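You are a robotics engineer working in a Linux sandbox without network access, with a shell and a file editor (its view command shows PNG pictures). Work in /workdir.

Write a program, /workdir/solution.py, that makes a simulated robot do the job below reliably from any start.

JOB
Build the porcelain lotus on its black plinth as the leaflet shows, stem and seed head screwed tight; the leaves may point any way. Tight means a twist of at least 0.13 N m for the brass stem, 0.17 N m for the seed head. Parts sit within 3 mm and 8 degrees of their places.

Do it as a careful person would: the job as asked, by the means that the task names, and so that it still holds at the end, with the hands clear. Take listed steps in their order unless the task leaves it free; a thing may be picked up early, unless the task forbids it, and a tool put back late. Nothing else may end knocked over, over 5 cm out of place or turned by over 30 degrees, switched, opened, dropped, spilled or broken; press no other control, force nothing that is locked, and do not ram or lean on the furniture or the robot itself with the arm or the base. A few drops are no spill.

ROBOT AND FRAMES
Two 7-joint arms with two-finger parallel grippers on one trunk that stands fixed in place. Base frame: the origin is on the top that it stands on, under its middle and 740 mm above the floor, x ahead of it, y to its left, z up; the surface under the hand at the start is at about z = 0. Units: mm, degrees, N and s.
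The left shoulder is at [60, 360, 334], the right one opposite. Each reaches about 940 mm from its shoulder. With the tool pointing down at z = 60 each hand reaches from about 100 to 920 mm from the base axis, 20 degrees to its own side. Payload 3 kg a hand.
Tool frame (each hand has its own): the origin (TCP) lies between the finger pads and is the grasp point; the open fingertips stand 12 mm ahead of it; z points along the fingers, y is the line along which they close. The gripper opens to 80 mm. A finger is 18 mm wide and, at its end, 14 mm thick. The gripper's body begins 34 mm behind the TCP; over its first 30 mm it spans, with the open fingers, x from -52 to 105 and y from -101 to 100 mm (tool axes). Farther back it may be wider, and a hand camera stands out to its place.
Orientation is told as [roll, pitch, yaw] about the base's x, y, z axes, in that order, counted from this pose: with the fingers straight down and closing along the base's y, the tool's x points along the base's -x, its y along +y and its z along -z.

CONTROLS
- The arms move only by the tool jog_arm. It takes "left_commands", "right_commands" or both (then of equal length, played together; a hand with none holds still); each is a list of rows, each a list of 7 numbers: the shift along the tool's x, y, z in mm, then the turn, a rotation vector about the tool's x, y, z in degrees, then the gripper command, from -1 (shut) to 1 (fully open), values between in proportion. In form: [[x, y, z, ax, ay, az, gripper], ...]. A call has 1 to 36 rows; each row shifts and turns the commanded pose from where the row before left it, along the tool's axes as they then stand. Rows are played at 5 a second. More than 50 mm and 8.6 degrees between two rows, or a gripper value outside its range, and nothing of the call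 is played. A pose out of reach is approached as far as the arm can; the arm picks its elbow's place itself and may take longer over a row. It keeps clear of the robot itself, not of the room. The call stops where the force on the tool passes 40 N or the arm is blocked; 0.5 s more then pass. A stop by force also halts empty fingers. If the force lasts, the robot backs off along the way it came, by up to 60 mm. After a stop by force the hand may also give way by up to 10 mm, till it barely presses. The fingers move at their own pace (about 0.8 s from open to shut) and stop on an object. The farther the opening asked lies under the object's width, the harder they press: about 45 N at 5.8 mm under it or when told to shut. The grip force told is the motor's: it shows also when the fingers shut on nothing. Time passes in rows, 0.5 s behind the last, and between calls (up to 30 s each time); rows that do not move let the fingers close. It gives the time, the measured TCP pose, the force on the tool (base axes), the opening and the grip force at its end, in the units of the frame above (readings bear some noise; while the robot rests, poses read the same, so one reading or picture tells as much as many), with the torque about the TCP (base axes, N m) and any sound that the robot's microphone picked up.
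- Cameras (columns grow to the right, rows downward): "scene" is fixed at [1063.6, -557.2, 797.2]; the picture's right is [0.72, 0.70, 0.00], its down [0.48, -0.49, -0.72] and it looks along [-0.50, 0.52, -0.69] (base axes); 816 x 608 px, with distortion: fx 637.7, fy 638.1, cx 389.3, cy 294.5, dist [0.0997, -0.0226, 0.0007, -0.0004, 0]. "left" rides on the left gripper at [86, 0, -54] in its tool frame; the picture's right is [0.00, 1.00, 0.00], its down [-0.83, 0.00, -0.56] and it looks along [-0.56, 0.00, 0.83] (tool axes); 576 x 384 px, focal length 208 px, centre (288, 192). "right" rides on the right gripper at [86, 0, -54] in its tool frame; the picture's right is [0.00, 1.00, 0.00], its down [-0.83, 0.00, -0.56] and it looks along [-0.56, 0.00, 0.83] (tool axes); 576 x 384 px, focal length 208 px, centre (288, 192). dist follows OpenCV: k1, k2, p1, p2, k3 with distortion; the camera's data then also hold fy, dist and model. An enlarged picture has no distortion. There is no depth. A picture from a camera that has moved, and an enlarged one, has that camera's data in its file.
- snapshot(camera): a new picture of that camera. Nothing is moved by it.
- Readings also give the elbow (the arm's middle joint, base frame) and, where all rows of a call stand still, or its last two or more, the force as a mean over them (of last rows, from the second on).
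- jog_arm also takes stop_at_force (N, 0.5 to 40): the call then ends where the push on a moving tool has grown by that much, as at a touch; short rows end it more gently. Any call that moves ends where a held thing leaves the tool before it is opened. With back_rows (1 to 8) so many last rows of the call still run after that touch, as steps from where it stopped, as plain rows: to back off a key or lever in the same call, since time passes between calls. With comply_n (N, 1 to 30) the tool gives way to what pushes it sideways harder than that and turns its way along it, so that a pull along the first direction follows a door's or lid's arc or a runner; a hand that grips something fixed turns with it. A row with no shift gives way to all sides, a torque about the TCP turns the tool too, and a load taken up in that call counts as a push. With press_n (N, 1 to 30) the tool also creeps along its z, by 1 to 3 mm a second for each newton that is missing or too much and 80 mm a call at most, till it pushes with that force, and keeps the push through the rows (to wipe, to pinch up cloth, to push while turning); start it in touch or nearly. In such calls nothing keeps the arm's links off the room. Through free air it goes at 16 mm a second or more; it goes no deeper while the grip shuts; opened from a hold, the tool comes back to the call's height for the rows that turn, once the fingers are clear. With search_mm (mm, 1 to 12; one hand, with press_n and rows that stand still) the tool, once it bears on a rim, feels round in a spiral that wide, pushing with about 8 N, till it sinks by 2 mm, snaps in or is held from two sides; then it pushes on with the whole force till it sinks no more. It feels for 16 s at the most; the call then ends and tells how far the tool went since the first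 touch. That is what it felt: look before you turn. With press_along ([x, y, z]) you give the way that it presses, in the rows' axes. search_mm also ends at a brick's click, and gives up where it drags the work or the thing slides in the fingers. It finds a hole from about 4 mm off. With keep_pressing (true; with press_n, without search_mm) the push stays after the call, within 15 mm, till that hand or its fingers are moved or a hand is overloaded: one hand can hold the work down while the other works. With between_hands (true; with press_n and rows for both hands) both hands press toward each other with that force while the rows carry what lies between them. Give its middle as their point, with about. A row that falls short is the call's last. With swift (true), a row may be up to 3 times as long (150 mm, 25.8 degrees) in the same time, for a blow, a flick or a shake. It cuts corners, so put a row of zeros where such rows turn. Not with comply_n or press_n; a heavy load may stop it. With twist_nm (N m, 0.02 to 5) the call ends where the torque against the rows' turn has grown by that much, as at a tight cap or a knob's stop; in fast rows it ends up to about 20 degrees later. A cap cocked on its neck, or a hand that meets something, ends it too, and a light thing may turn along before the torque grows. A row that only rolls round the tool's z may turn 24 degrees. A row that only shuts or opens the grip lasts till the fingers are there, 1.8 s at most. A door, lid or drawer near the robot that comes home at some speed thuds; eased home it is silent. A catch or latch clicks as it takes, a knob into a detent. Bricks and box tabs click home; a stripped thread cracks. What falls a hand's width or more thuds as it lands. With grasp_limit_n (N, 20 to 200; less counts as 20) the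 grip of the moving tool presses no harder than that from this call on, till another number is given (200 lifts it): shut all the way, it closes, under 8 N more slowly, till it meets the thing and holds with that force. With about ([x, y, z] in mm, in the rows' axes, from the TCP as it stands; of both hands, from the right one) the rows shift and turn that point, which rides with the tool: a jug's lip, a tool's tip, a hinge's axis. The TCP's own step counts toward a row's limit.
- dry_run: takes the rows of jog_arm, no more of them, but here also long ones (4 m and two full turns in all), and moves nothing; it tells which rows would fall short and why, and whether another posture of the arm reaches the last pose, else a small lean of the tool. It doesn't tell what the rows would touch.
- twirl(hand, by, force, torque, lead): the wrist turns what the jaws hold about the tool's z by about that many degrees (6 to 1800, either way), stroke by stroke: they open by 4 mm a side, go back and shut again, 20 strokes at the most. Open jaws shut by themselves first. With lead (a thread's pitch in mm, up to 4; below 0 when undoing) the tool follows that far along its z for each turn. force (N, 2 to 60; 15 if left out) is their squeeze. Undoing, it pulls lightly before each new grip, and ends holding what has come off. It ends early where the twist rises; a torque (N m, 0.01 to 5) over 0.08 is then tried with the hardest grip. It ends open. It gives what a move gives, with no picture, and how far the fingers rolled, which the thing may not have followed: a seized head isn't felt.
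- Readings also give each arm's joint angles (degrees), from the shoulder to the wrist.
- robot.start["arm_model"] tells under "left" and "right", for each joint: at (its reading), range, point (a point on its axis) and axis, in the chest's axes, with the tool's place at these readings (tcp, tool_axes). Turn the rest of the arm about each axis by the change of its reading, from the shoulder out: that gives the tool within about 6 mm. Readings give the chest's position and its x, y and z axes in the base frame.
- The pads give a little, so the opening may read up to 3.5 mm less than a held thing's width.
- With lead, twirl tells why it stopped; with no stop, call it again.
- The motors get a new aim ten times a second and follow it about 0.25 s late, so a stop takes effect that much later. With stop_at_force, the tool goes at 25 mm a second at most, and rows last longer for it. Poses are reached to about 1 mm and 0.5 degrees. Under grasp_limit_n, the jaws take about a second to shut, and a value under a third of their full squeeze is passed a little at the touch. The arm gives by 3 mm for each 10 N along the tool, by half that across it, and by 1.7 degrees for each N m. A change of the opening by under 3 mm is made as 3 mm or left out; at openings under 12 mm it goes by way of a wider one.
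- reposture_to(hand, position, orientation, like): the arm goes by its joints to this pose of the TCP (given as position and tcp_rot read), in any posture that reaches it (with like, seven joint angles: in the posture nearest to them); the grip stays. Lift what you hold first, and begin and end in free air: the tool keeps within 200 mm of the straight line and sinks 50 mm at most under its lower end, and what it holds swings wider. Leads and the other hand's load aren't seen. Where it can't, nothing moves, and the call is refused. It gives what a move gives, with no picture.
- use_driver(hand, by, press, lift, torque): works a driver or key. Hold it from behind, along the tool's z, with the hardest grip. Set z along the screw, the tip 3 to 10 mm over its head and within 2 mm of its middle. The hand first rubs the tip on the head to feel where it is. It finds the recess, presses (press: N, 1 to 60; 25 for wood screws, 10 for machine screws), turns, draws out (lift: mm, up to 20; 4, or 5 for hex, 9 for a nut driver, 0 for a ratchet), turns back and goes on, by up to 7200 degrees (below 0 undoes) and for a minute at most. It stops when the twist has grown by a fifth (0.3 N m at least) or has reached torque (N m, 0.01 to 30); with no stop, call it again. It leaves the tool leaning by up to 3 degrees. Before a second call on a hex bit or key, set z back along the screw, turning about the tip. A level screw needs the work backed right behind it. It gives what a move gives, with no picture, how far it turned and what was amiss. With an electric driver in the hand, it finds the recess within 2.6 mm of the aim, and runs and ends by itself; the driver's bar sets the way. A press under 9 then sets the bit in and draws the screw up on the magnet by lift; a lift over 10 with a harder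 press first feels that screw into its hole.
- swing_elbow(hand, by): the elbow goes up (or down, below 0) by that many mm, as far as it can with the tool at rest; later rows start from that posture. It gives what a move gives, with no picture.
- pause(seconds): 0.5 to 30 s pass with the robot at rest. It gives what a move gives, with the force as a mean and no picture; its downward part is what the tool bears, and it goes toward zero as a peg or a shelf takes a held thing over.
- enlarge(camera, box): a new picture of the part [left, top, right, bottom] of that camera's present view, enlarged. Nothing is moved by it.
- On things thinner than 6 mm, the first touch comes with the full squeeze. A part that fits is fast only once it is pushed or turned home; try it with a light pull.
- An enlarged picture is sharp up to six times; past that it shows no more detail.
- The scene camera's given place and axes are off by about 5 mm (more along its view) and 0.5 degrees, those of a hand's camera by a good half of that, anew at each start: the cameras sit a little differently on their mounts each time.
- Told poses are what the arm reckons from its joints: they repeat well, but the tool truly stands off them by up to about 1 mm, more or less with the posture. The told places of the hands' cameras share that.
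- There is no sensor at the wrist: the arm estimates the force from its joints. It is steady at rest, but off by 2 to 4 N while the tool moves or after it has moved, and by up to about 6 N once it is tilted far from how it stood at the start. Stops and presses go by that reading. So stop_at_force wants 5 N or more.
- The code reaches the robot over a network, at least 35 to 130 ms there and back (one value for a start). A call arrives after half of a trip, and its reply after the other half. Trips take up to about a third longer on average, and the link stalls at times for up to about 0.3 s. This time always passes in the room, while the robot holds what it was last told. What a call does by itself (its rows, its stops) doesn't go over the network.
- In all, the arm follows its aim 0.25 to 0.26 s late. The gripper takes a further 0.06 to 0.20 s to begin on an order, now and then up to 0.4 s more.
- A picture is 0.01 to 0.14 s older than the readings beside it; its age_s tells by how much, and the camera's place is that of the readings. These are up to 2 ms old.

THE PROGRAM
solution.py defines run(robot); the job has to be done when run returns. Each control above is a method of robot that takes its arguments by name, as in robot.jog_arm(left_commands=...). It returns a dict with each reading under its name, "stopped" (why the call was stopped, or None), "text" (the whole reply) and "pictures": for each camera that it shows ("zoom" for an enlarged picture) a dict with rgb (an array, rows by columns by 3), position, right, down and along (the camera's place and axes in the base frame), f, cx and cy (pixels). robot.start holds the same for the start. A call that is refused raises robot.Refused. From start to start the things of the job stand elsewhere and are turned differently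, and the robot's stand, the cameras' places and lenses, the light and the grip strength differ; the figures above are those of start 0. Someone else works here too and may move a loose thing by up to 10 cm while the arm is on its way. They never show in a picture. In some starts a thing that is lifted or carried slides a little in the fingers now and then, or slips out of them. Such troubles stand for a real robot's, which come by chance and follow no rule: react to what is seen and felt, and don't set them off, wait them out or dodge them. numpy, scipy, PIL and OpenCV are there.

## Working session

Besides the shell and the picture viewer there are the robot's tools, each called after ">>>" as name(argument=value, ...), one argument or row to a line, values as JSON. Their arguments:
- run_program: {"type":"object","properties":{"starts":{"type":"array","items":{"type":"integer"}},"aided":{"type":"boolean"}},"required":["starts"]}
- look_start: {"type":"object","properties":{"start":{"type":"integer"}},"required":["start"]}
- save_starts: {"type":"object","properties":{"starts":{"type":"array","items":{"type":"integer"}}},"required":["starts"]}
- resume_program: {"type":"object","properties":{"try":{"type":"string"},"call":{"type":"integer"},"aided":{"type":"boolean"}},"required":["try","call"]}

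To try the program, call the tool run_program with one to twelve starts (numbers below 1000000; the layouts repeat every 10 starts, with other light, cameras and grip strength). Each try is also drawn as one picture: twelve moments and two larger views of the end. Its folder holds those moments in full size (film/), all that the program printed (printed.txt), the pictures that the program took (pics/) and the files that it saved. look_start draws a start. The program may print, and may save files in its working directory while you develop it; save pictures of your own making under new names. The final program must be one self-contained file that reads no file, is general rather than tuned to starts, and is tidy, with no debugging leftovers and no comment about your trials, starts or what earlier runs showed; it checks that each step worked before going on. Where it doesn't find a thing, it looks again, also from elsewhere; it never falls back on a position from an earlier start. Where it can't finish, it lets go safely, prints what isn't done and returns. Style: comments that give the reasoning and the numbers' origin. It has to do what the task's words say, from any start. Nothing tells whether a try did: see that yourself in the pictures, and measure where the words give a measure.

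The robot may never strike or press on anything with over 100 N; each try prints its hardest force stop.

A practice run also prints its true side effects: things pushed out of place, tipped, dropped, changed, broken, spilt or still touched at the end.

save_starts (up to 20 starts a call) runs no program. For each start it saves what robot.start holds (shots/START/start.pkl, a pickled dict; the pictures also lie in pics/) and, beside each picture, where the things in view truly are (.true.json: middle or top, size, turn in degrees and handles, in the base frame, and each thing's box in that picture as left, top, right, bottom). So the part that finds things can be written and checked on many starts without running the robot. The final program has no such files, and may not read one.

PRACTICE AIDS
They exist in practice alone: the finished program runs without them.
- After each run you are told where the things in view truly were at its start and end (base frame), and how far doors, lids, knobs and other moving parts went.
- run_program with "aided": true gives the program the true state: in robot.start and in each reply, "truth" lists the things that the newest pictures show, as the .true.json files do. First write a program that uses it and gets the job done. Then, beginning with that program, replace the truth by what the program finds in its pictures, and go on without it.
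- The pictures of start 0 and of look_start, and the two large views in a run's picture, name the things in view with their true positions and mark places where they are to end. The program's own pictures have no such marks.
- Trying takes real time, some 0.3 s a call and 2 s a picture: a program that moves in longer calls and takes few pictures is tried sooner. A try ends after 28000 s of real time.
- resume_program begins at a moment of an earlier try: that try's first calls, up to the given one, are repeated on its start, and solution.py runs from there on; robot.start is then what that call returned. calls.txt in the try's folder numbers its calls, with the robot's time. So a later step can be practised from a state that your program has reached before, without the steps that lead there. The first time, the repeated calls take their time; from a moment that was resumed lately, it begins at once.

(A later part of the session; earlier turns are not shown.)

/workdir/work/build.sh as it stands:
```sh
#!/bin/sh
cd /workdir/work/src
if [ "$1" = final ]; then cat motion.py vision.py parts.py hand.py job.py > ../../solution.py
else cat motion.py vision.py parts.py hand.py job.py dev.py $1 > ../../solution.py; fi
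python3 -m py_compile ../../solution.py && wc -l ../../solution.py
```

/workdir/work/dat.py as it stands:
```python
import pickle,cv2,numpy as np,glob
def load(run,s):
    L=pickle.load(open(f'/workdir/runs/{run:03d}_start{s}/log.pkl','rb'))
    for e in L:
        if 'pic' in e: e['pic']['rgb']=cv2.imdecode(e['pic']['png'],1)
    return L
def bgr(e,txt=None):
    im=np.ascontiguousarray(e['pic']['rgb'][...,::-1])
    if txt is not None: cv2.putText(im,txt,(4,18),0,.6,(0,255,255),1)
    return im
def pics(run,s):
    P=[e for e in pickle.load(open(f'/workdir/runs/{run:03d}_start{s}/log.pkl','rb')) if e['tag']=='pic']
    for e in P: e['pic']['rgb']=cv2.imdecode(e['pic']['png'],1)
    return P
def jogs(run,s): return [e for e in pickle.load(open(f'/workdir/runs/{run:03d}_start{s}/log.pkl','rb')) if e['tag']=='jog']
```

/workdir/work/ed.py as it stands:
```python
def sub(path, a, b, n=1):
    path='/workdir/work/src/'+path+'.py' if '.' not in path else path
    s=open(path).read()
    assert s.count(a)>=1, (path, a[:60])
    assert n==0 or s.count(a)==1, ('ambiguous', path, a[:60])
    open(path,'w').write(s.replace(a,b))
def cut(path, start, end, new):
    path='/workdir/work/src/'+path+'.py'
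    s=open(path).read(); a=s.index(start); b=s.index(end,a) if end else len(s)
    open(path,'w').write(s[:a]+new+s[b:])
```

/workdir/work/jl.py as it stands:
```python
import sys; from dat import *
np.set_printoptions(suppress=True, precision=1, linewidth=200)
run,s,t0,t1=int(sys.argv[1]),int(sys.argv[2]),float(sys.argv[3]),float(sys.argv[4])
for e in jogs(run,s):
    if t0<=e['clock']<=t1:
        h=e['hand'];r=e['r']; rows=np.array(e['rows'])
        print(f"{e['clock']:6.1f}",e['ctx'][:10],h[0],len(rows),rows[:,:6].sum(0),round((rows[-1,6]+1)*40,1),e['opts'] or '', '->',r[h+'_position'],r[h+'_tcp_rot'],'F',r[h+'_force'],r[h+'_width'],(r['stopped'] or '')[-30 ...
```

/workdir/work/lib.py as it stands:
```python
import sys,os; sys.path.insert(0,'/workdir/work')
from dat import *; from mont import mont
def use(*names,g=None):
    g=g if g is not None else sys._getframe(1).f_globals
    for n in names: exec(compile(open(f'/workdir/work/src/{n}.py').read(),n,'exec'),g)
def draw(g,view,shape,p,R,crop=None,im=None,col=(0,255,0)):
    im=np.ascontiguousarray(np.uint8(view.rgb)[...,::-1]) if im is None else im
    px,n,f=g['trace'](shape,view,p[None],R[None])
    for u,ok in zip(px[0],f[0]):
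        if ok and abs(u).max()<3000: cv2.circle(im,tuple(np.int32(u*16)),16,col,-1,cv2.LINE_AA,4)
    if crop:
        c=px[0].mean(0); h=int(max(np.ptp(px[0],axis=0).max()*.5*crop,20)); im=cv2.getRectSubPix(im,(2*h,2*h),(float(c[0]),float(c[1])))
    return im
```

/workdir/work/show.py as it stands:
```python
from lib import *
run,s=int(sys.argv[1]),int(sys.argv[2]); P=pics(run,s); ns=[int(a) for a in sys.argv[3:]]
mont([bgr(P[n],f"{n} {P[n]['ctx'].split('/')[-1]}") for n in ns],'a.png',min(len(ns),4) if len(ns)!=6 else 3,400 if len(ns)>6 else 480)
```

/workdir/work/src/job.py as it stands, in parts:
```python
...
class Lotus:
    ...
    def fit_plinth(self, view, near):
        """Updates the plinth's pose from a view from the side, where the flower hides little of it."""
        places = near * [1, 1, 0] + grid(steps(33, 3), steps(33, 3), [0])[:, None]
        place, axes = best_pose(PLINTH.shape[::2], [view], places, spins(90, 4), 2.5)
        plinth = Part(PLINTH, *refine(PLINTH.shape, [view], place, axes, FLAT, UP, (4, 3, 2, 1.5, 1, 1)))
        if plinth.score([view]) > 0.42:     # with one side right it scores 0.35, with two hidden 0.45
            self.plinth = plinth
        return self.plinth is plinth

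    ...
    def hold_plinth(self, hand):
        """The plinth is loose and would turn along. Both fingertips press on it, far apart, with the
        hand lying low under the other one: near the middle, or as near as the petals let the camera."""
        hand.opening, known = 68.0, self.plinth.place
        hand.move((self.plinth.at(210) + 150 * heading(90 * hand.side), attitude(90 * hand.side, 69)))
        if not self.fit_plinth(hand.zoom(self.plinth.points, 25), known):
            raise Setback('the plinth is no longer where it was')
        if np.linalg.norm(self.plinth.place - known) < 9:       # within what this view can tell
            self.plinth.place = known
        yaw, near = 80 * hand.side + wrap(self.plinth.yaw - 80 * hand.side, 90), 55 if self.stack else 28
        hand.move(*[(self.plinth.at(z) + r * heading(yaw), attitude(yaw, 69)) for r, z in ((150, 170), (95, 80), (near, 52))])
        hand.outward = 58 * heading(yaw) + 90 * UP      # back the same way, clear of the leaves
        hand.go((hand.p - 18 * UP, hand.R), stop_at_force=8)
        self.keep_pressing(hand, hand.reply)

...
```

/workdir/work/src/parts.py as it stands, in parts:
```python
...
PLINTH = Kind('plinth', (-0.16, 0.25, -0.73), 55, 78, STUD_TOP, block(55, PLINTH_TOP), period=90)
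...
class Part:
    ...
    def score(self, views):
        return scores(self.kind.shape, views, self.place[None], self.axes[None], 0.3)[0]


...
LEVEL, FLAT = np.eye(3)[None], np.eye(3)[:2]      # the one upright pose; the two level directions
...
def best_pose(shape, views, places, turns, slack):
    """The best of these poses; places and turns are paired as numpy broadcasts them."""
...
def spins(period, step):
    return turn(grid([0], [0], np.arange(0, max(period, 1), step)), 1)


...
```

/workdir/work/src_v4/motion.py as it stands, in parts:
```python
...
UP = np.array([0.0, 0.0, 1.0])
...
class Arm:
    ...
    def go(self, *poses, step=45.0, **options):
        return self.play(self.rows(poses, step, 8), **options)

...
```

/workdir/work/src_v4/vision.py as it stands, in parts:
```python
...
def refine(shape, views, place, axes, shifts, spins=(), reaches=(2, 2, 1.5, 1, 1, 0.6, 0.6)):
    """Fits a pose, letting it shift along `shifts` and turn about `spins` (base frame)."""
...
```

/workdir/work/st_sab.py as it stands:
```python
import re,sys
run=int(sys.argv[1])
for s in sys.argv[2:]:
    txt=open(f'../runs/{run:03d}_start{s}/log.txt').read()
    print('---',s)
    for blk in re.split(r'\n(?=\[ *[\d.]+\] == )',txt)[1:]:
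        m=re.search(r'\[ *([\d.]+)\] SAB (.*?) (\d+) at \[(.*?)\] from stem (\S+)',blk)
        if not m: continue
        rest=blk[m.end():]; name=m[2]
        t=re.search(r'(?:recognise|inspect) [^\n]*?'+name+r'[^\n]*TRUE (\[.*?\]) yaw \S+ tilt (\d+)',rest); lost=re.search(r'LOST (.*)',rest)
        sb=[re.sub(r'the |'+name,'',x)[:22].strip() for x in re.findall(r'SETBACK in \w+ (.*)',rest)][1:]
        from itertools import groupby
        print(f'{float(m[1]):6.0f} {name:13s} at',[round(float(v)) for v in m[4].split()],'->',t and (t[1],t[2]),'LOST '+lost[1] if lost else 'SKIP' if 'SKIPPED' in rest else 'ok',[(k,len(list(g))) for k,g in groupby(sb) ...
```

```bash
cd /workdir; sed -n 214,232p runs/021_start68/log.txt | cut -c1-220; echo; sed -n 42,50p runs/021_start69/log.txt | cut -c1-220; sed -n 234,243p runs/021_start69/log.txt | cut -c1-220; cd work; python3 jl.py 21 69 690 706 | cut -c1-220
```

```text
[ 653.3]   #136 look_in_hand 0.67 seed head [468.62 -12.42 222.96] ax [ 0.8   1.58 57.28] yaw 56.3 TRUE [469.0, -12.0, 235.0] yaw -47.0 tilt 1
[ 653.3]     held seed head [-14.9   -0.03  18.42] ax [ 35.64   0.08 -44.87] yaw 2.0 w 25.8
[ 657.3]    jog thread left stopped in row 1 (left hand): the force on the tool changed  [] [] [469.3, -11.5, 231.5] [-0.2, 1.8, 0.5] 25.6
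[ 657.3]   threaded base [469.4  -11.38 207.81] lowest 207.0 tcp [469.3 -11.5 231.5] 53 [ 0.08 38.6  -0.  ] [-0.2, 1.8, 0.5]
[ 659.3]     turn left 45 T [-0.31, -0.02, 0.21] F [-1.2, 4.2, 0.8] 21.2 25.6 [469.3 -11.8 231.3]
[ 665.0]   #137 fit_plinth 0.48 plinth [467.89 -23.16   0.  ] ax [ 0.   0.  57.3] yaw 88.4 TRUE [469.0, -12.0, 21.0] yaw 88.0 tilt 0
[ 671.2]   hold right [468.7 -78.8  30.7] [-3.0, -3.1, 22.8]
[ 676.1]   #138 look_at 0.27 seed head [464.32 -18.36 208.68] ax [ 0.   0.  57.3] yaw 9.7 TRUE [469.0, -10.0, 220.0] yaw -94.0 tilt 0
[ 676.1] SETBACK in look_at the seed head is no longer where it was
[ 691.1] ALL inspect lotus_plin:21/88/0 stem_bead:119/135/4 large_lotu:68/-1/4 stem_bead:87/101/4 small_lotu:101/-2/4 stem_bead:55/96/1 sepal_ring:134/87/4 widest_pet:162/89/4 wide_petal:175/113/4 narrow_pet:186/-114/4 s
[ 691.1]   #139 fit_plinth 0.56 plinth [467.44 -10.02   0.  ] ax [ 0.   0.  57.3] yaw 88.0 TRUE [469.0, -10.0, 21.0] yaw 88.0 tilt 0
[ 691.1]   #139 inspect 0.73 seed head [468.52 -10.02 207.55] ax [ 0.   0.  57.3] yaw 8.7 TRUE [469.0, -10.0, 220.0] yaw -94.0 tilt 0
[ 695.0]   #140 fit_plinth 0.58 plinth [468.21 -11.94   0.  ] ax [ 0.   0.  57.3] yaw 88.0 TRUE [469.0, -10.0, 21.0] yaw 88.0 tilt 0
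[ 698.8]    jog hold_plinth right stopped in row 1 (right hand): the force on the tool changed [] [] [467.3, -65.1, 42.8] [0.1, -1.4, -1.0] 67.7
[ 700.5]   hold right [468.9 -64.9  42.4] [-0.2, -0.9, 21.0]
[ 704.9]   #141 look_at 0.67 seed head [468.97 -10.63 208.27] ax [ 0.   0.  57.3] yaw 9.0 TRUE [469.0, -10.0, 220.0] yaw -94.0 tilt 0
[ 710.8]     turn left 260 T [0.06, 0.18, 0.02] F [1.9, 0.5, -0.7] 20.7 25.9 [469.5 -10.6 231.4]
[ 714.7]   #142 look_at 0.65 seed head [468.94 -10.51 206.96] ax [ 0.   0.  57.3] yaw 5.4 TRUE [469.0, -10.0, 219.0] yaw 5.0 tilt 0
[ 714.7] ALL stroke lotus_plin:20/88/0 stem_bead:119/135/4 large_lotu:68/-1/4 stem_bead:87/101/4 small_lotu:101/-2/4 stem_bead:55/96/1 sepal_ring:134/87/4 widest_pet:162/89/4 wide_petal:175/113/4 narrow_pet:186/-114/4 sm

[ 171.2] == 1 bead elbows [[139.4, -348.0, 651.1], [165.0, 356.0, 643.0]]
[ 173.2]   #22 fit_plinth 0.74 plinth [467.49  -9.48   0.  ] ax [ 0.   0.  57.3] yaw -0.3 TRUE [470.0, -10.0, 21.0] yaw 90.0 tilt 0
[ 178.9]   #24 recognise bead at [ 554.   -219.56   20.  ] 0.76 bead [ 553.49 -220.18   10.  ] ax [ 0.   0.  57.3] yaw -0.0 TRUE [555.0, -220.0, 19.0] yaw 90.0 tilt 0
[ 178.9]   grasp right [ 553.49 -220.18   27.5 ] -30 [-0. 40.  0.] out [0. 0. 0.]
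[ 183.6]   #25 line_up 0.05 bead [ 556.71 -222.82   10.  ] ax [ 0.   0.  57.3] yaw -0.0 TRUE [475.0, -250.0, 19.0] yaw 94.0 tilt 0
[ 183.6] SETBACK in line_up the bead is no longer where it was
[ 191.5] ALL inspect lotus_plin:21/90/0 brass_stem:121/-158/0
[ 191.5]   #26 fit_plinth 0.74 plinth [467.37 -10.65   0.  ] ax [ 0.   0.  57.3] yaw -0.1 TRUE [470.0, -10.0, 21.0] yaw 90.0 tilt 0
[ 191.5]   #26 inspect 0.26 bead [467.86 -10.65  40.13] ax [ 0.   0.  57.3] yaw 0.0 TRUE [475.0, -250.0, 19.0] yaw 94.0 tilt 0
[ 682.9]     held seed head [-0.09  0.04 23.4 ] ax [ -0.36  -0.1  -57.29] yaw 87.0 w 25.9
[ 687.1]    jog thread left stopped in row 1 (left hand): the force on the tool changed  [] [] [464.7, -9.9, 231.1] [-0.7, -0.8, 1.0] 25.9
[ 687.1]   threaded base [464.76  -9.92 207.7 ] lowest 207.0 tcp [464.7  -9.9 231.1] 22 [-0.2  0.1 -0. ] [-0.7, -0.8, 1.0]
[ 689.0]     turn left 45 T [0.07, 0.09, 0.03] F [-0.1, -1.1, 1.3] 26.1 25.9 [464.7  -9.5 231. ]
[ 694.4]   #149 fit_plinth 0.60 plinth [464.45  -9.82   0.  ] ax [ 0.   0.  57.3] yaw -0.6 TRUE [465.0, -10.0, 21.0] yaw 89.0 tilt 0
[ 698.7]    jog hold_plinth right stopped in row 1 (right hand): the force on the tool passed  [] [] [464.0, -64.4, 43.2] [-5.8, 0.9, -0.6] 67.8
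[ 700.5]   hold right [465.3 -64.9  43. ] [-5.1, 2.2, 20.7]
[ 705.0]   #150 look_at 0.68 seed head [465.17 -10.16 207.38] ax [ 0.   0.  57.3] yaw 3.1 TRUE [465.0, -10.0, 220.0] yaw 157.0 tilt 0
[ 712.9]     turn left 268 T [-0.27, 0.23, 0.05] F [1.9, 0.6, 2.3] 26.3 25.4 [465.7 -10.6 230.4]
[ 716.8]   #151 look_at 0.63 seed head [465.23 -10.41 206.56] ax [ 0.   0.  57.3] yaw 43.5 TRUE [465.0, -10.0, 219.0] yaw -111.0 tilt 0
 690.2 let_go l 1 [0. 0. 0. 0. 0. 0.] 33.9  -> [464.6, -9.5, 230.9] [-0.2, 0.0, -22.7] F [0.0, -1.3, 1.2] 34.0 
 691.2 let_go l 2 [  0.  -0. -40.  -0.  -0.   0.] 33.9  -> [464.4, -9.5, 270.9] [-0.2, 0.0, -22.7] F [2.2, -2.0, -0.2] 34.0 
 694.4 hold_plint r 13 [ -6.6  57.5 240.5 -62.4  46.9  61.2] 68.0  -> [464.3, -159.6, 209.6] [0.6, 69.3, -89.8] F [-5.8, 0.9, -1.0] 67.8 
 697.5 hold_plint r 6 [-113.5   -1.5  145.3   -0.4   -0.1    0.3] 68.0  -> [463.8, -65.2, 52.6] [-0.5, 68.8, -91.1] F [-5.8, 1.2, -0.9] 67.8 
 698.7 hold_plint r 1 [-16.8   0.1   6.5  -0.    0.    0. ] 68.0 {'stop_at_force': 8} -> [464.0, -64.4, 43.2] [-0.5, 68.9, -91.0] F [-5.8, 0.9, -0.6] 67.8 d pose is now the measured one
 700.5 hold_plint r 6 [0. 0. 0. 0. 0. 0.] 68.0 {'press_n': 22, 'press_along': [-0.9329535348254889, 0.00314152492536085, 0.35998310054468985], 'keep_pressing': True} -> [465.3, -64.9, 43.0] [0.0, 69.4, -90.5] F [-5.1, 2.
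 703.1 screw l 10 [ -0.3  -0.4   5.9  -0.2  -0.1 -72.7] 56.0  -> [464.9, -9.8, 264.4] [-0.1, 0.2, 50.2] F [0.1, -1.8, 1.1] 55.9 
 705.0 screw l 1 [ 0.1  0.1 33.1 -0.1 -0.2  0.2] 56.0 {'stop_at_force': 10} -> [464.7, -10.5, 231.4] [0.3, -0.4, 49.9] F [0.7, -0.3, 0.5] 55.9 
```

```bash
cd /workdir; grep -n "== 4 small" runs/021_start1000/log.txt; awk '/== 4 small/,/== 5/' runs/021_start1000/log.txt | cut -c1-200 | head -40
```

```text
133:[ 409.0] == 4 small leaf elbows [[142.0, -349.0, 649.8], [164.0, 356.0, 644.0]]
[ 409.0] == 4 small leaf elbows [[142.0, -349.0, 649.8], [164.0, 356.0, 644.0]]
[ 411.3]   #76 fit_plinth 0.64 plinth [468.47  -7.52   0.  ] ax [ 0.   0.  57.3] yaw 0.1 TRUE [469.0, -9.0, 21.0] yaw 90.0 tilt 0
[ 416.2]   #78 recognise small leaf at [ 514.   -344.58   20.  ] 0.75 small leaf [ 513.05 -292.98   10.  ] ax [ 0.  -0.  57.3] yaw -87.9 TRUE [515.0, -329.0, 17.0] yaw -87.0 tilt 0
[ 416.2]   grasp right [ 513.05 -292.98   27.5 ] -58 [-0. 40.  0.] out [0. 0. 0.]
[ 421.5]   #79 line_up 0.70 small leaf [ 513.29 -293.92   10.  ] ax [ 0.  -0.  57.3] yaw -87.4 TRUE [515.0, -329.0, 17.0] yaw -87.0 tilt 0
[ 424.6]    jog pick_up right stopped in row 1 (right hand): the force on the tool changed [] [] [517.8, -301.2, 38.0] [1.1, 1.2, 1.5] 31.5
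[ 426.0] SETBACK in pick_up something is in the way to the small leaf
[ 432.9] ALL inspect lotus_plin:21/90/0 stem_bead:88/-150/176 large_lotu:68/-3/5 stem_bead:55/90/0 brass_stem:121/-175/0
[ 432.9]   #80 fit_plinth 0.65 plinth [468.66  -8.93   0.  ] ax [ 0.   0.  57.3] yaw -0.1 TRUE [469.0, -9.0, 21.0] yaw 90.0 tilt 0
[ 432.9]   #80 inspect 0.24 small leaf [468.52  -8.93 177.57] ax [ 0.   0.  57.3] yaw -95.6 TRUE [515.0, -329.0, 17.0] yaw -87.0 tilt 0
[ 436.8] ALL inspect lotus_plin:21/90/0 stem_bead:88/-150/176 large_lotu:68/-3/5 stem_bead:55/90/0 brass_stem:121/-175/0
[ 436.8]   #81 fit_plinth 0.63 plinth [470.6   -9.19   0.  ] ax [ 0.   0.  57.3] yaw 90.2 TRUE [469.0, -9.0, 21.0] yaw 90.0 tilt 0
[ 436.8]   #81 inspect 0.28 small leaf [471.89  -9.19 198.47] ax [ 0.   0.  57.3] yaw -37.0 TRUE [515.0, -329.0, 17.0] yaw -87.0 tilt 0
[ 439.3]   #84 fit_plinth 0.64 plinth [468.45  -7.28   0.  ] ax [ 0.   0.  57.3] yaw -0.0 TRUE [469.0, -9.0, 21.0] yaw 90.0 tilt 0
[ 444.1]   #86 recognise small leaf at [ 512.   -344.73   20.  ] 0.77 small leaf [ 513.07 -292.96   10.  ] ax [ 0.  -0.  57.3] yaw -87.8 TRUE [515.0, -329.0, 17.0] yaw -87.0 tilt 0
[ 444.1]   grasp right [ 513.07 -292.96   27.5 ] -58 [ 0. 40.  0.] out [0. 0. 0.]
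[ 449.1]   #87 line_up 0.70 small leaf [ 513.22 -293.62   10.  ] ax [ 0.  -0.  57.3] yaw -87.4 TRUE [515.0, -329.0, 17.0] yaw -87.0 tilt 0
[ 452.4]    jog pick_up right stopped in row 1 (right hand): the force on the tool changed [] [] [516.8, -298.9, 36.8] [3.6, 0.5, 2.6] 32.1
[ 453.6] SETBACK in pick_up something is in the way to the small leaf
[ 460.7] ALL inspect lotus_plin:21/90/0 stem_bead:88/-150/176 large_lotu:68/-3/5 stem_bead:55/90/0 brass_stem:121/-175/0
[ 460.7]   #88 fit_plinth 0.64 plinth [468.58  -8.9    0.  ] ax [ 0.   0.  57.3] yaw 89.9 TRUE [469.0, -9.0, 21.0] yaw 90.0 tilt 0
[ 460.7]   #88 inspect 0.23 small leaf [468.47  -8.9  185.77] ax [ 0.   0.  57.3] yaw 39.1 TRUE [515.0, -329.0, 17.0] yaw -87.0 tilt 0
[ 464.5] ALL inspect lotus_plin:21/90/0 stem_bead:88/-150/176 large_lotu:68/-3/5 stem_bead:55/90/0 brass_stem:121/-175/0
[ 464.5]   #89 fit_plinth 0.64 plinth [470.75  -9.32   0.  ] ax [ 0.   0.  57.3] yaw 90.1 TRUE [469.0, -9.0, 21.0] yaw 90.0 tilt 0
[ 464.5]   #89 inspect 0.28 small leaf [471.87  -9.32 199.57] ax [ 0.   0.  57.3] yaw -40.0 TRUE [515.0, -329.0, 17.0] yaw -87.0 tilt 0
[ 466.8]   #92 fit_plinth 0.64 plinth [468.58  -7.55   0.  ] ax [ 0.   0.  57.3] yaw 0.1 TRUE [469.0, -9.0, 21.0] yaw 90.0 tilt 0
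[ 471.7]   #94 recognise small leaf at [ 512.   -345.55   20.  ] 0.77 small leaf [ 512.84 -293.13   10.  ] ax [ 0.  -0.  57.3] yaw -87.7 TRUE [515.0, -329.0, 17.0] yaw -87.0 tilt 0
[ 471.7]   grasp right [ 512.84 -293.13   27.5 ] -78 [-0. 40.  0.] out [0. 0. 0.]
[ 477.6]   #95 line_up 0.68 small leaf [ 513.38 -293.82   10.  ] ax [ 0.  -0.  57.3] yaw -87.5 TRUE [515.0, -329.0, 17.0] yaw -87.0 tilt 0
[ 480.8]    jog pick_up right stopped in row 1 (right hand): the force on the tool changed [] [] [515.6, -302.7, 38.9] [4.3, 0.5, 2.7] 31.7
[ 482.0] SETBACK in pick_up something is in the way to the small leaf
[ 489.4] ALL inspect lotus_plin:21/90/0 stem_bead:88/-150/176 large_lotu:68/-3/5 stem_bead:55/90/0 brass_stem:121/-175/0
[ 489.4]   #96 fit_plinth 0.66 plinth [468.48  -8.74   0.  ] ax [ 0.   0.  57.3] yaw -0.1 TRUE [469.0, -9.0, 21.0] yaw 90.0 tilt 0
[ 489.4]   #96 inspect 0.21 small leaf [468.32  -8.74 185.93] ax [ 0.   0.  57.3] yaw 38.8 TRUE [515.0, -329.0, 17.0] yaw -87.0 tilt 0
[ 493.3] ALL inspect lotus_plin:21/90/0 stem_bead:88/-150/176 large_lotu:68/-3/5 stem_bead:55/90/0 brass_stem:121/-175/0
[ 493.3]   #97 fit_plinth 0.64 plinth [470.88  -9.31   0.  ] ax [ 0.   0.  57.3] yaw 90.1 TRUE [469.0, -9.0, 21.0] yaw 90.0 tilt 0
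[ 493.3]   #97 inspect 0.27 small leaf [471.84  -9.31 198.42] ax [ 0.   0.  57.3] yaw -32.1 TRUE [515.0, -329.0, 17.0] yaw -87.0 tilt 0
[ 495.8]   #100 fit_plinth 0.65 plinth [468.23  -7.16   0.  ] ax [ 0.   0.  57.3] yaw 0.1 TRUE [469.0, -9.0, 21.0] yaw 90.0 tilt 0
[ 501.2]   #102 recognise small leaf at [ 512.   -344.51   20.  ] 0.77 small leaf [ 513.13 -293.03   10.  ] ax [ 0.  -0.  57.3] yaw -87.9 TRUE [515.0, -329.0, 17.0] yaw -87.0 tilt 0
[ 501.2]   grasp right [ 513.13 -293.03   27.5 ] -58 [-0. 40. -0.] out [0. 0. 0.]
```

```bash
cd /workdir/work; python3 jl.py 21 1000 416 427 | cut -c1-200; python3 show.py 21 1000 77 78 79 95; grep -h "jog pick_up" ../runs/020_start5*/log.txt ../runs/021_start6*/log.txt | cut -c1-200 | head -20
```

```text
 416.2 find r 4 [  -0.1 -139.9   -0.3   -0.     0.1   -0.1] 80.0  -> [526.6, -414.4, 270.0] [0.0, 19.9, -0.2] F [0.1, 2.0, -0.1] 80.0 
 419.7 line_up r 8 [ 18.4  79.7  29.5 -28.7  20.1  49.9] 32.0  -> [533.5, -325.5, 255.6] [-0.2, 40.2, -58.2] F [1.5, -1.3, 1.1] 31.5 
 421.5 line_up r 6 [-117.5    0.2  139.2   -0.    -0.2   -0.2] 32.0  -> [533.7, -325.5, 72.8] [0.4, 39.7, -57.4] F [2.0, 1.0, 1.1] 31.5 
 422.7 pick_up r 1 [-0.2 -0.9 23.8  0.   0.2  0.4] 32.0  -> [525.8, -313.8, 55.1] [-0.2, 40.2, -58.4] F [3.3, 0.4, 0.2] 31.5 
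 424.6 pick_up r 1 [ 0.1 -0.1 33.2  0.1 -0.2 -0.4] 32.0 {'stop_at_force': 10} -> [517.8, -301.2, 38.0] [-0.4, 39.7, -57.8] F [1.1, 1.2, 1.5] 31.5 , as far along as the tool got
 426.0 pick_up r 3 [ -0.4  -0.2 -46.5  -0.5   0.3   0.1] 32.0  -> [533.8, -328.1, 74.9] [0.3, 40.3, -58.0] F [2.8, 1.9, -0.8] 31.5 
 426.9 let_go r 1 [0. 0. 0. 0. 0. 0.] 39.5  -> [533.9, -328.2, 74.2] [0.3, 40.3, -58.0] F [2.7, 1.6, -0.5] 39.7 
[ 576.5]    jog pick_up left stopped in row 5 (left hand): the held thing left the tool;  [] [] [659.7, 382.4, 189.0] [-0.2, 0.2, 0.9] 0.0
[ 456.2]    jog pick_up left stopped in row 1 (left hand): the force on the tool changed  [] [] [424.0, 381.1, 29.4] [2.1, -0.3, 0.7] 21.1
[ 502.1]    jog pick_up left stopped in row 1 (left hand): the force on the tool changed  [] [] [609.9, 236.5, 30.1] [0.2, 1.5, 0.5] 21.1
[ 548.2]    jog pick_up left stopped in row 1 (left hand): the force on the tool changed  [] [] [659.3, 384.3, 30.2] [-0.6, -1.0, 1.2] 21.0
[ 507.0]    jog pick_up left stopped in row 1 (left hand): the force on the tool changed  [] [] [373.5, 335.9, 29.3] [0.7, -1.5, 0.4] 21.3
[ 551.5]    jog pick_up left stopped in row 1 (left hand): the force on the tool changed  [] [] [593.9, 225.6, 29.1] [-0.1, -0.4, 2.0] 20.0
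[ 596.3]    jog pick_up left stopped in row 1 (left hand): the force on the tool changed  [] [] [607.3, 358.9, 29.1] [0.1, -1.3, 1.0] 19.7
```

View /workdir/work/a.png

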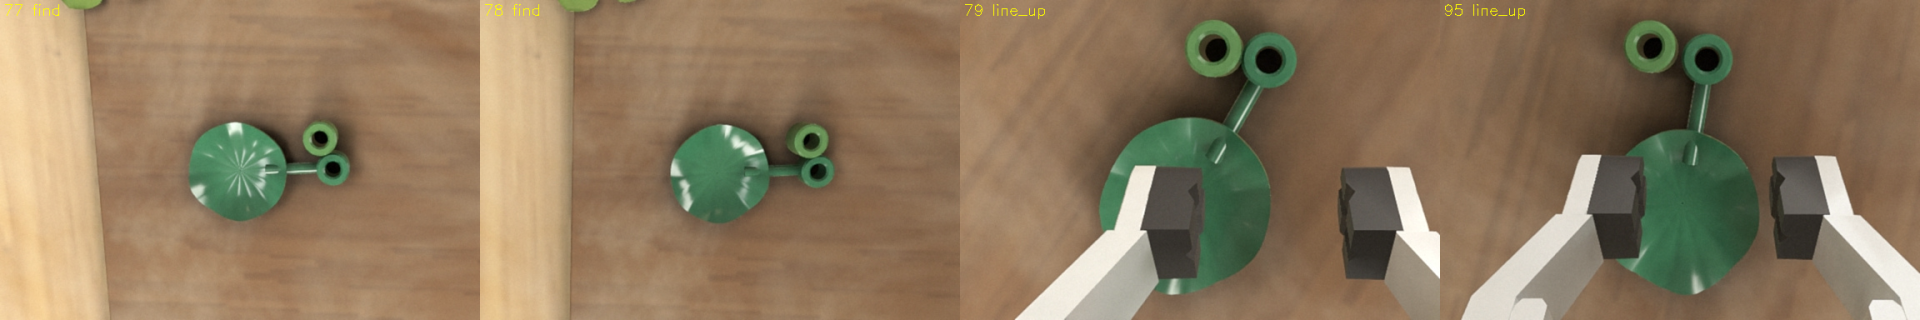

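```bash
cd /workdir/work; python3 - <<'E'
from dat import *
P=pics(21,1000); last=None
for e in P[:80]:
    T=sorted([(tuple(t['centre']),t['tilt']) for t in e['truth'] or [] if ('bead' in t['name'] or 'small lotus' in t['name']) and t['centre'][1]<-130])
    if T!=last and T: print(e['n'],round(e['clock']),e['ctx'],T); last=T
E
grep -n "SAB" ../runs/021_start1000/log.txt | cut -c1-150; python3 st_sab.py 21 1002 | cut -c1-220 | head -8; awk '/== 0 stem/,/== 1/' ../runs/021_start1002/log.txt | cut -c1-190 | tail -32
```

```text
0 1 calibrate [((488.0, -414.0, 19.0), 0), ((495.0, -228.0, 19.0), 0), ((515.0, -329.0, 17.0), 0), ((699.0, -288.0, 9.0), 0)]
34 229 inspect/side_view [((495.0, -228.0, 19.0), 0), ((497.0, -300.0, 19.0), 0), ((515.0, -329.0, 17.0), 0), ((699.0, -288.0, 9.0), 0)]
42 256 thread/approach/look_in_hand [((497.0, -300.0, 19.0), 0), ((515.0, -329.0, 17.0), 0), ((699.0, -288.0, 9.0), 0)]
62 365 inspect/side_view [((497.0, -300.0, 19.0), 0), ((515.0, -329.0, 17.0), 0)]
10:[  26.0] SAB stem 1 at [ 456.  -123.9  254.8] from stem 116.0
61:[ 224.9] SAB bead 2 at [ 502.  -243.8  254.7] from stem 238.0
111:[ 359.7] SAB bead 3 at [ 578.6 -121.5  255.2] from stem 159.0
255:[ 714.8] SAB sepal ring 10 at [521.5 -35.4 255.8] from stem 60.0
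285:[ 796.3] SAB widest ring 6 at [468.9  -7.  242.3] from stem 1.0
302:[ 846.1] SAB wide ring 7 at [525.1   9.7 255.4] from stem 59.0
398:[1129.5] SAB narrow ring 11 at [526.4   1.9 254.4] from stem 59.0
643:[1702.8] SAB seed head 7 at [524.6  15.6 254.5] from stem 61.0
--- 1002
    28 stem          at [523, 68, 254] -> ('[497.0, 18.0, 121.0]', '0') ok [('something is in way to', 1)]
   299 bead          at [536, -19, 255] -> ('[565.0, -75.0, 9.0]', '0') ok []
   542 sepal ring    at [469, -152, 255] -> ('[466.0, -165.0, 16.0]', '0') ok []
   621 widest ring   at [434, 296, 254] -> ('[419.0, 345.0, 32.0]', '0') ok []
   704 wide ring     at [546, 125, 255] -> ('[563.0, 172.0, 20.0]', '0') ok []
   789 narrow ring   at [528, 49, 253] -> ('[631.0, 145.0, 15.0]', '178') LOST [([631.0, 145.0, 15.0], 178)] [('is no longer where it', 1), ('no  is to be seen', 1)]
  1055 smallest ring at [522, 19, 255] -> ('[497.0, -86.0, 12.0]', '0') ok []
[ 127.3]     held stem [  0.96   0.44 154.91] ax [ -0.36  -0.16 -57.3 ] yaw 82.1 w 8.0
[ 128.8]   #33 post [469.46  39.88   0.  ] plinth [468.06  44.15   0.  ]
[ 132.8]    jog feel_foot right stopped in row 1 (right hand): the force on the tool changed [] [] [468.7, 46.5, 195.3] [0.2, -1.9, -1.7] 8.0
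[ 133.7]     felt stem [  0.96   0.44 154.3 ] ax [ -0.36  -0.16 -57.3 ] yaw 82.1
[ 133.7]   #34 stem_in_hand 0.57 stem [467.66  38.62  49.19] ax [ 0.76  0.34 57.29] yaw 43.1 TRUE [469.0, 39.0, 140.0] yaw -118.0 tilt 1
[ 133.7]     held stem [  2.38   0.15 154.28] ax [ -0.88  -0.06 -57.29] yaw 174.4 w 8.0
[ 138.0]    jog thread right stopped in row 1 (right hand): the force on the tool changed [] [] [470.9, 40.1, 189.5] [0.6, -2.6, -0.3] 8.0
[ 138.0]   threaded base [469.26  39.27  35.21] lowest 35.0 tcp [470.9  40.1 189.5] 23 [-0.1 -0.2  0. ] [0.6, -2.6, -0.3]
[ 140.1]     turn right 45 T [0.29, 0.43, 0.07] F [-0.3, -0.6, -1.8] 23.8 8.0 [470.9  39.6 189.6]
[ 146.2]   #35 fit_plinth 0.74 plinth [468.18  39.42   0.  ] ax [ 0.   0.  57.3] yaw -0.0 TRUE [470.0, 40.0, 21.0] yaw 90.0 tilt 0
[ 150.9]    jog hold_plinth left stopped in row 1 (left hand): the force on the tool changed  [] [] [469.6, 68.9, 42.7] [1.7, 0.3, -0.1] 68.0
[ 152.7]   hold left [470.9  67.9  42.5] [0.9, 1.3, 20.4]
[ 163.0]   #36 look_at 0.67 stem [469.7   39.42  34.84] ax [ 0.   0.  57.3] yaw 0.0 TRUE [470.0, 40.0, 126.0] yaw -163.0 tilt 0
[ 168.3]     turn right 237 T [0.29, 0.09, -0.13] F [4.1, 0.6, -0.3] 24.3 8.0 [470.2  39.3 188.9]
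[ 172.1]   #37 look_at 0.68 stem [469.59  39.5   34.04] ax [ 0.   0.  57.3] yaw 0.0 TRUE [470.0, 40.0, 125.0] yaw -40.0 tilt 0
[ 177.3]     turn right 237 T [0.05, 0.37, -0.08] F [3.7, 3.2, -1.2] 23.3 7.9 [470.2  39.1 187.9]
[ 181.5]   #38 look_at 0.67 stem [469.44  39.41  33.23] ax [ 0.   0.  57.3] yaw 0.0 TRUE [470.0, 40.0, 124.0] yaw 83.0 tilt 0
[ 186.6]     turn right 237 T [-0.14, 0.19, -0.1] F [4.6, 2.8, -1.4] 24.3 7.9 [470.4  39.1 187.4]
[ 190.4]   #39 look_at 0.68 stem [469.41  39.34  32.42] ax [ 0.   0.  57.3] yaw 0.0 TRUE [470.0, 40.0, 123.0] yaw -153.0 tilt 0
[ 197.3]     turn right 237 T [-0.04, 0.11, -0.28] F [2.0, 0.3, -0.8] 23.5 7.9 [469.9  39.2 187. ]
[ 201.0]   #40 look_at 0.69 stem [469.6   39.16  31.61] ax [ 0.   0.  57.3] yaw 0.0 TRUE [470.0, 40.0, 122.0] yaw -29.0 tilt 0
[ 208.1]     turn right 237 T [-0.01, 0.48, 0.08] F [2.8, -0.2, 0.9] 23.8 8.0 [470.2  39.2 186.1]
[ 212.0]   #41 look_at 0.68 stem [469.43  39.29  30.81] ax [ 0.   0.  57.3] yaw 0.0 TRUE [470.0, 40.0, 121.0] yaw 95.0 tilt 0
[ 218.9]     turn right 237 T [0.12, -0.07, -0.1] F [-0.1, -1.8, 2.3] 24.1 8.0 [469.2  39.7 185.6]
[ 222.6]   #42 look_at 0.68 stem [469.4   39.32  30.  ] ax [ 0.   0.  57.3] yaw 0.0 TRUE [470.0, 40.0, 121.0] yaw -104.0 tilt 0
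[ 243.3]     turn right 24 T [0.52, -0.51, 0.22] F [3.1, -1.2, -2.9] 24.1 23.0 [468.9  33.8  46. ]
[ 250.0]     turn right 24 T [0.33, -0.24, 0.14] F [1.4, -0.5, -3.3] 24.0 23.0 [468.5  32.5  46.1]
[ 256.3]     turn right 24 T [0.38, -0.46, -0.01] F [2.8, -1.4, -3.2] 24.7 23.0 [468.4  32.5  46.5]
[ 273.2] ALL inspect lotus_plin:21/90/0 brass_stem:121/-118/0
[ 273.2]   #43 fit_plinth 0.73 plinth [469.35  41.31   0.  ] ax [ 0.   0.  57.3] yaw 0.2 TRUE [470.0, 39.0, 21.0] yaw 90.0 tilt 0
[ 273.2]   #43 inspect 0.67 stem [469.38  41.31  30.62] ax [ 0.   0.  57.3] yaw 0.0 TRUE [470.0, 39.0, 121.0] yaw -118.0 tilt 0
[ 273.2] == 1 bead elbows [[147.8, -340.0, 647.9], [164.1, 356.9, 642.9]]
```

```bash
cd /workdir/work; python3 st_slip.py 15 2>/dev/null | grep -v "^21 100" | cut -c1-220; free -g | head -2; nproc
```

```text
18 40 (0, 'stem') pick 1 pick_up 2.2s path 90 from [ 402. -236.  165.] at [ 402. -236.  255.] [([507.0, -115.0, 8.0], 93)]
19 40 (7, 'widest ring') pick 8 approach 5.5s path 644 from [371. 352.  30.] at [520. -40. 255.] [([605.0, -62.0, 22.0], 0)]
19 48 (7, 'widest ring') pick 8 put_back 10.4s path 692 from [423. 381.  31.] at [436.   7. 250.] []
20 52 (9, 'narrow ring') pick 10 approach 8.5s path 682 from [631. 414.  33.] at [466.  37. 246.] [([476.0, 37.0, 221.0], 35)]
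20 58 (9, 'narrow ring') pick 10 pick_up 2.5s path 156 from [660. 382.  33.] at [660. 382. 189.] [([656.0, 385.0, 26.0], 0)]
               total        used        free      shared  buff/cache   available
Mem:               3           0           2           0           0           3
2
```

```bash
cd /workdir; for s in 68 69; do grep -h "picked\|    held\|jog pick_up" runs/021_start$s/log.txt | grep -A3 "widest\|wide ring\|narrow" | cut -c1-150 | grep -v "^--" | head -14; done; grep -h -B1 "picked widest\|picked wide\|picked narrow" runs/021_start100[0-7]/log.txt | cut -c1-140 | grep picked | awk '{print $3,$4,$5,$6,$7,$8,$9,$10, $(NF-1),$NF}' | head -50
```

```text
[ 459.9]     picked widest ring [-0.26  0.03 19.3 ] ax [ -0.1  -0.1 -57.3] yaw 97.9 w 17.3 20.8
[ 463.6]     held widest ring [-0.07  0.03 19.04] ax [ -0.85  -0.1  -57.28] yaw 14.2 w 17.3
[ 467.2]     held widest ring [-0.07  0.03 19.  ] ax [ -0.85  -0.1  -57.28] yaw -26.5 w 17.3
[ 502.1]    jog pick_up left stopped in row 1 (left hand): the force on the tool changed  [] [] [609.9, 236.5, 30.1] [0.2, 1.5, 0.5] 21.1
[ 505.8]     picked wide ring [ 0.1   0.07 19.8 ] ax [  0.1  -0.2 -57.3] yaw -115.6 w 17.3 20.9
[ 508.0]     held wide ring [ 0.38  0.07 19.93] ax [ -0.97  -0.2  -57.29] yaw -12.1 w 17.3
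[ 510.7]     held wide ring [ 0.35  0.07 19.96] ax [ -0.85  -0.2  -57.29] yaw 15.9 w 17.3
[ 548.2]    jog pick_up left stopped in row 1 (left hand): the force on the tool changed  [] [] [659.3, 384.3, 30.2] [-0.6, -1.0, 1.2] 21.0
[ 551.9]     picked narrow ring [-0.54  0.11 20.6 ] ax [  0.1   -0.3  -57.29] yaw -108.0 w 17.3 21.5
[ 554.8]     held narrow ring [-0.18  0.1  19.67] ax [ -1.24  -0.3  -57.28] yaw 31.3 w 17.3
[ 557.5]     held narrow ring [-0.18  0.1  19.7 ] ax [ -1.27  -0.3  -57.29] yaw 55.3 w 17.3
[ 599.2]     picked smallest ring [-0.63  0.09 26.2 ] ax [  0.1  -0.2 -57.3] yaw -157.9 w 56.8 21.1
[ 602.3]     held smallest ring [-1.14  0.09 26.68] ax [  0.15  -0.2  -57.3 ] yaw -117.3 w 56.8
[ 605.4]     held smallest ring [-1.24  0.09 26.73] ax [  0.22  -0.2  -57.3 ] yaw -118.6 w 56.8
[ 510.8]     picked widest ring [ 0.22 -0.1  19.4 ] ax [  0.2    0.3  -57.29] yaw 125.1 w 17.3 26.3
[ 513.8]     held widest ring [ 0.47 -0.1  19.38] ax [ -0.74   0.3  -57.29] yaw 68.5 w 17.3
[ 516.5]     held widest ring [ 0.43 -0.1  19.39] ax [ -0.6    0.3  -57.29] yaw 69.7 w 17.3
[ 551.5]    jog pick_up left stopped in row 1 (left hand): the force on the tool changed  [] [] [593.9, 225.6, 29.1] [-0.1, -0.4, 2.0] 20.0
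[ 555.2]     picked wide ring [-0.12  0.03 19.1 ] ax [ -0.2  -0.1 -57.3] yaw 62.9 w 17.0 26.3
[ 557.2]     held wide ring [ 0.3   0.03 19.14] ax [ -1.78  -0.1  -57.27] yaw 22.7 w 17.0
[ 559.9]     held wide ring [ 0.27  0.03 19.13] ax [ -1.69  -0.09 -57.27] yaw 45.8 w 17.0
[ 596.3]    jog pick_up left stopped in row 1 (left hand): the force on the tool changed  [] [] [607.3, 358.9, 29.1] [0.1, -1.3, 1.0] 19.7
[ 600.0]     picked narrow ring [-0.28  0.03 19.2 ] ax [  0.   -0.1 -57.3] yaw -172.5 w 17.3 26.4
[ 603.0]     held narrow ring [-0.18  0.03 19.67] ax [ -0.4   -0.1  -57.29] yaw 90.8 w 17.3
[ 605.7]     held narrow ring [-0.18  0.03 19.68] ax [ -0.39  -0.1  -57.28] yaw 86.6 w 17.3
[ 638.7]     picked smallest ring [ 0.22  0.05 26.5 ] ax [  0.   -0.1 -57.3] yaw -150.9 w 57.0 17.5
[ 640.7]     held smallest ring [-0.25  0.05 27.27] ax [ -0.04  -0.1  -57.29] yaw 70.7 w 57.0
[ 643.5]     held smallest ring [-0.13  0.05 27.2 ] ax [ -0.11  -0.1  -57.28] yaw 73.9 w 57.0
picked widest ring [ 0.74 0. 19.1 ] 16.8 33.5
picked wide ring [-0.15 -0.03 19.9 ] ax 16.8 34.5
narrow ring [ 0.34 0. 20.4 ] ax 16.6 34.2
narrow ring [ 8.93 -0.04 20.34] ax [-21.37 16.8 34.3
picked widest ring [-0.07 0.03 19.5 ] ax 16.8 41.8
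wide ring [-0.58 -0. 19.9 ] ax [ 16.3 42.4
wide ring [-0.22 -0.03 17.72] ax [ -0.01 16.8 42.0
narrow ring [ 0.35 0.07 20.8 ] ax 16.8 41.5
narrow ring [ 9.7 0. 19.92] ax [-21.37 16.8 42.3
picked widest ring [-0.16 0.07 19.6 ] ax 17.2 23.9
picked widest ring [ 0.49 -0.03 19.4 ] 17.2 23.4
picked wide ring [-0.17 0. 19.7 ] ax 17.1 23.3
picked wide ring [-0.03 0. 19.4 ] ax 16.8 23.7
picked narrow ring [ 0.1 -0.04 20.5 ] 17.1 23.8
picked widest ring [-0.24 0. 18.8 ] ax 16.9 32.3
picked widest ring [ 0.05 0. 19. ] 16.9 32.2
picked wide ring [ 0.35 0.07 19.7 ] 16.9 32.0
picked wide ring [ 0.25 0. 19.5 ] 16.9 31.9
picked narrow ring [-0.56 0.05 19.42] ax [ 16.9 32.1
picked narrow ring [ 9.57 -0.13 18.04] ax 16.9 32.0
picked widest ring [ 0.36 -0.03 19.6 ] 16.9 42.9
picked wide ring [ 0.29 0.03 19.9 ] 16.9 42.9
picked wide ring [ 7.7 0.04 20.4 ] 16.9 43.1
picked narrow ring [-0.98 -0.04 20.1 ] ax 16.9 43.3
picked widest ring [ 0.28 0.03 19.6 ] 17.2 25.8
picked widest ring [ 0.53 0.01 19.65] ax 17.2 25.9
picked wide ring [-0.15 -0.03 19.6 ] ax 17.0 25.8
picked wide ring [ 0. 0.03 19.5 ] 17.0 25.4
picked narrow ring [-0.2 0.03 19.9 ] ax 17.2 26.0
picked narrow ring [ 0.34 0.1 19.6 ] 16.8 26.1
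picked widest ring [-4.88 0.07 20.76] ax [ 16.8 27.0
picked wide ring [ 0.26 0. 19.8 ] 16.8 27.3
picked wide ring [ 0.19 0.03 19.9 ] 17.0 27.7
picked narrow ring [ 0.07 0.03 19.8 ] 16.6 26.4
picked widest ring [-0.26 -0.02 20.31] ax [ 17.3 36.9
picked widest ring [-0.2 0.03 19.6 ] ax 17.3 37.6
picked wide ring [ 0.15 0.03 19.6 ] 16.9 36.8
picked wide ring [ 8.43 0.07 18.29] ax 16.6 36.5
picked wide ring [-5.03 -0.03 17.87] ax [ 16.9 37.1
picked narrow ring [ 0.49 -0. 19.8 ] 16.9 37.2
```

```bash
cd /workdir/work; cp -r src src_v5; cat > e7.py <<'E'
from ed import *
sub('job','''        place, axes = best_pose(PLINTH.shape[::2], [view], places, spins(90, 4), 2.5)
        plinth = Part(PLINTH, *refine(PLINTH.shape, [view], place, axes, FLAT, UP, (4, 3, 2, 1.5, 1, 1)))
''','''        guesses = [best_pose(PLINTH.shape[::2], [view], places, spins(90, 4), 2.5)]
        if self.plinth:
            guesses.append((self.plinth.place, self.plinth.axes))
        plinth = max((Part(PLINTH, *refine(PLINTH.shape, [view], *guess, FLAT, UP, (4, 3, 2, 1.5, 1, 1))) for guess in guesses),
                     key=lambda fit: fit.score([view]))
''')
sub('job',"hand.go((hand.p - 18 * UP, hand.R), stop_at_force=8)","hand.go((hand.p - 18 * UP, hand.R), step=2.5, stop_at_force=8)")
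E
python3 e7.py; ./build.sh
```

```text
1475 ../../solution.py
```

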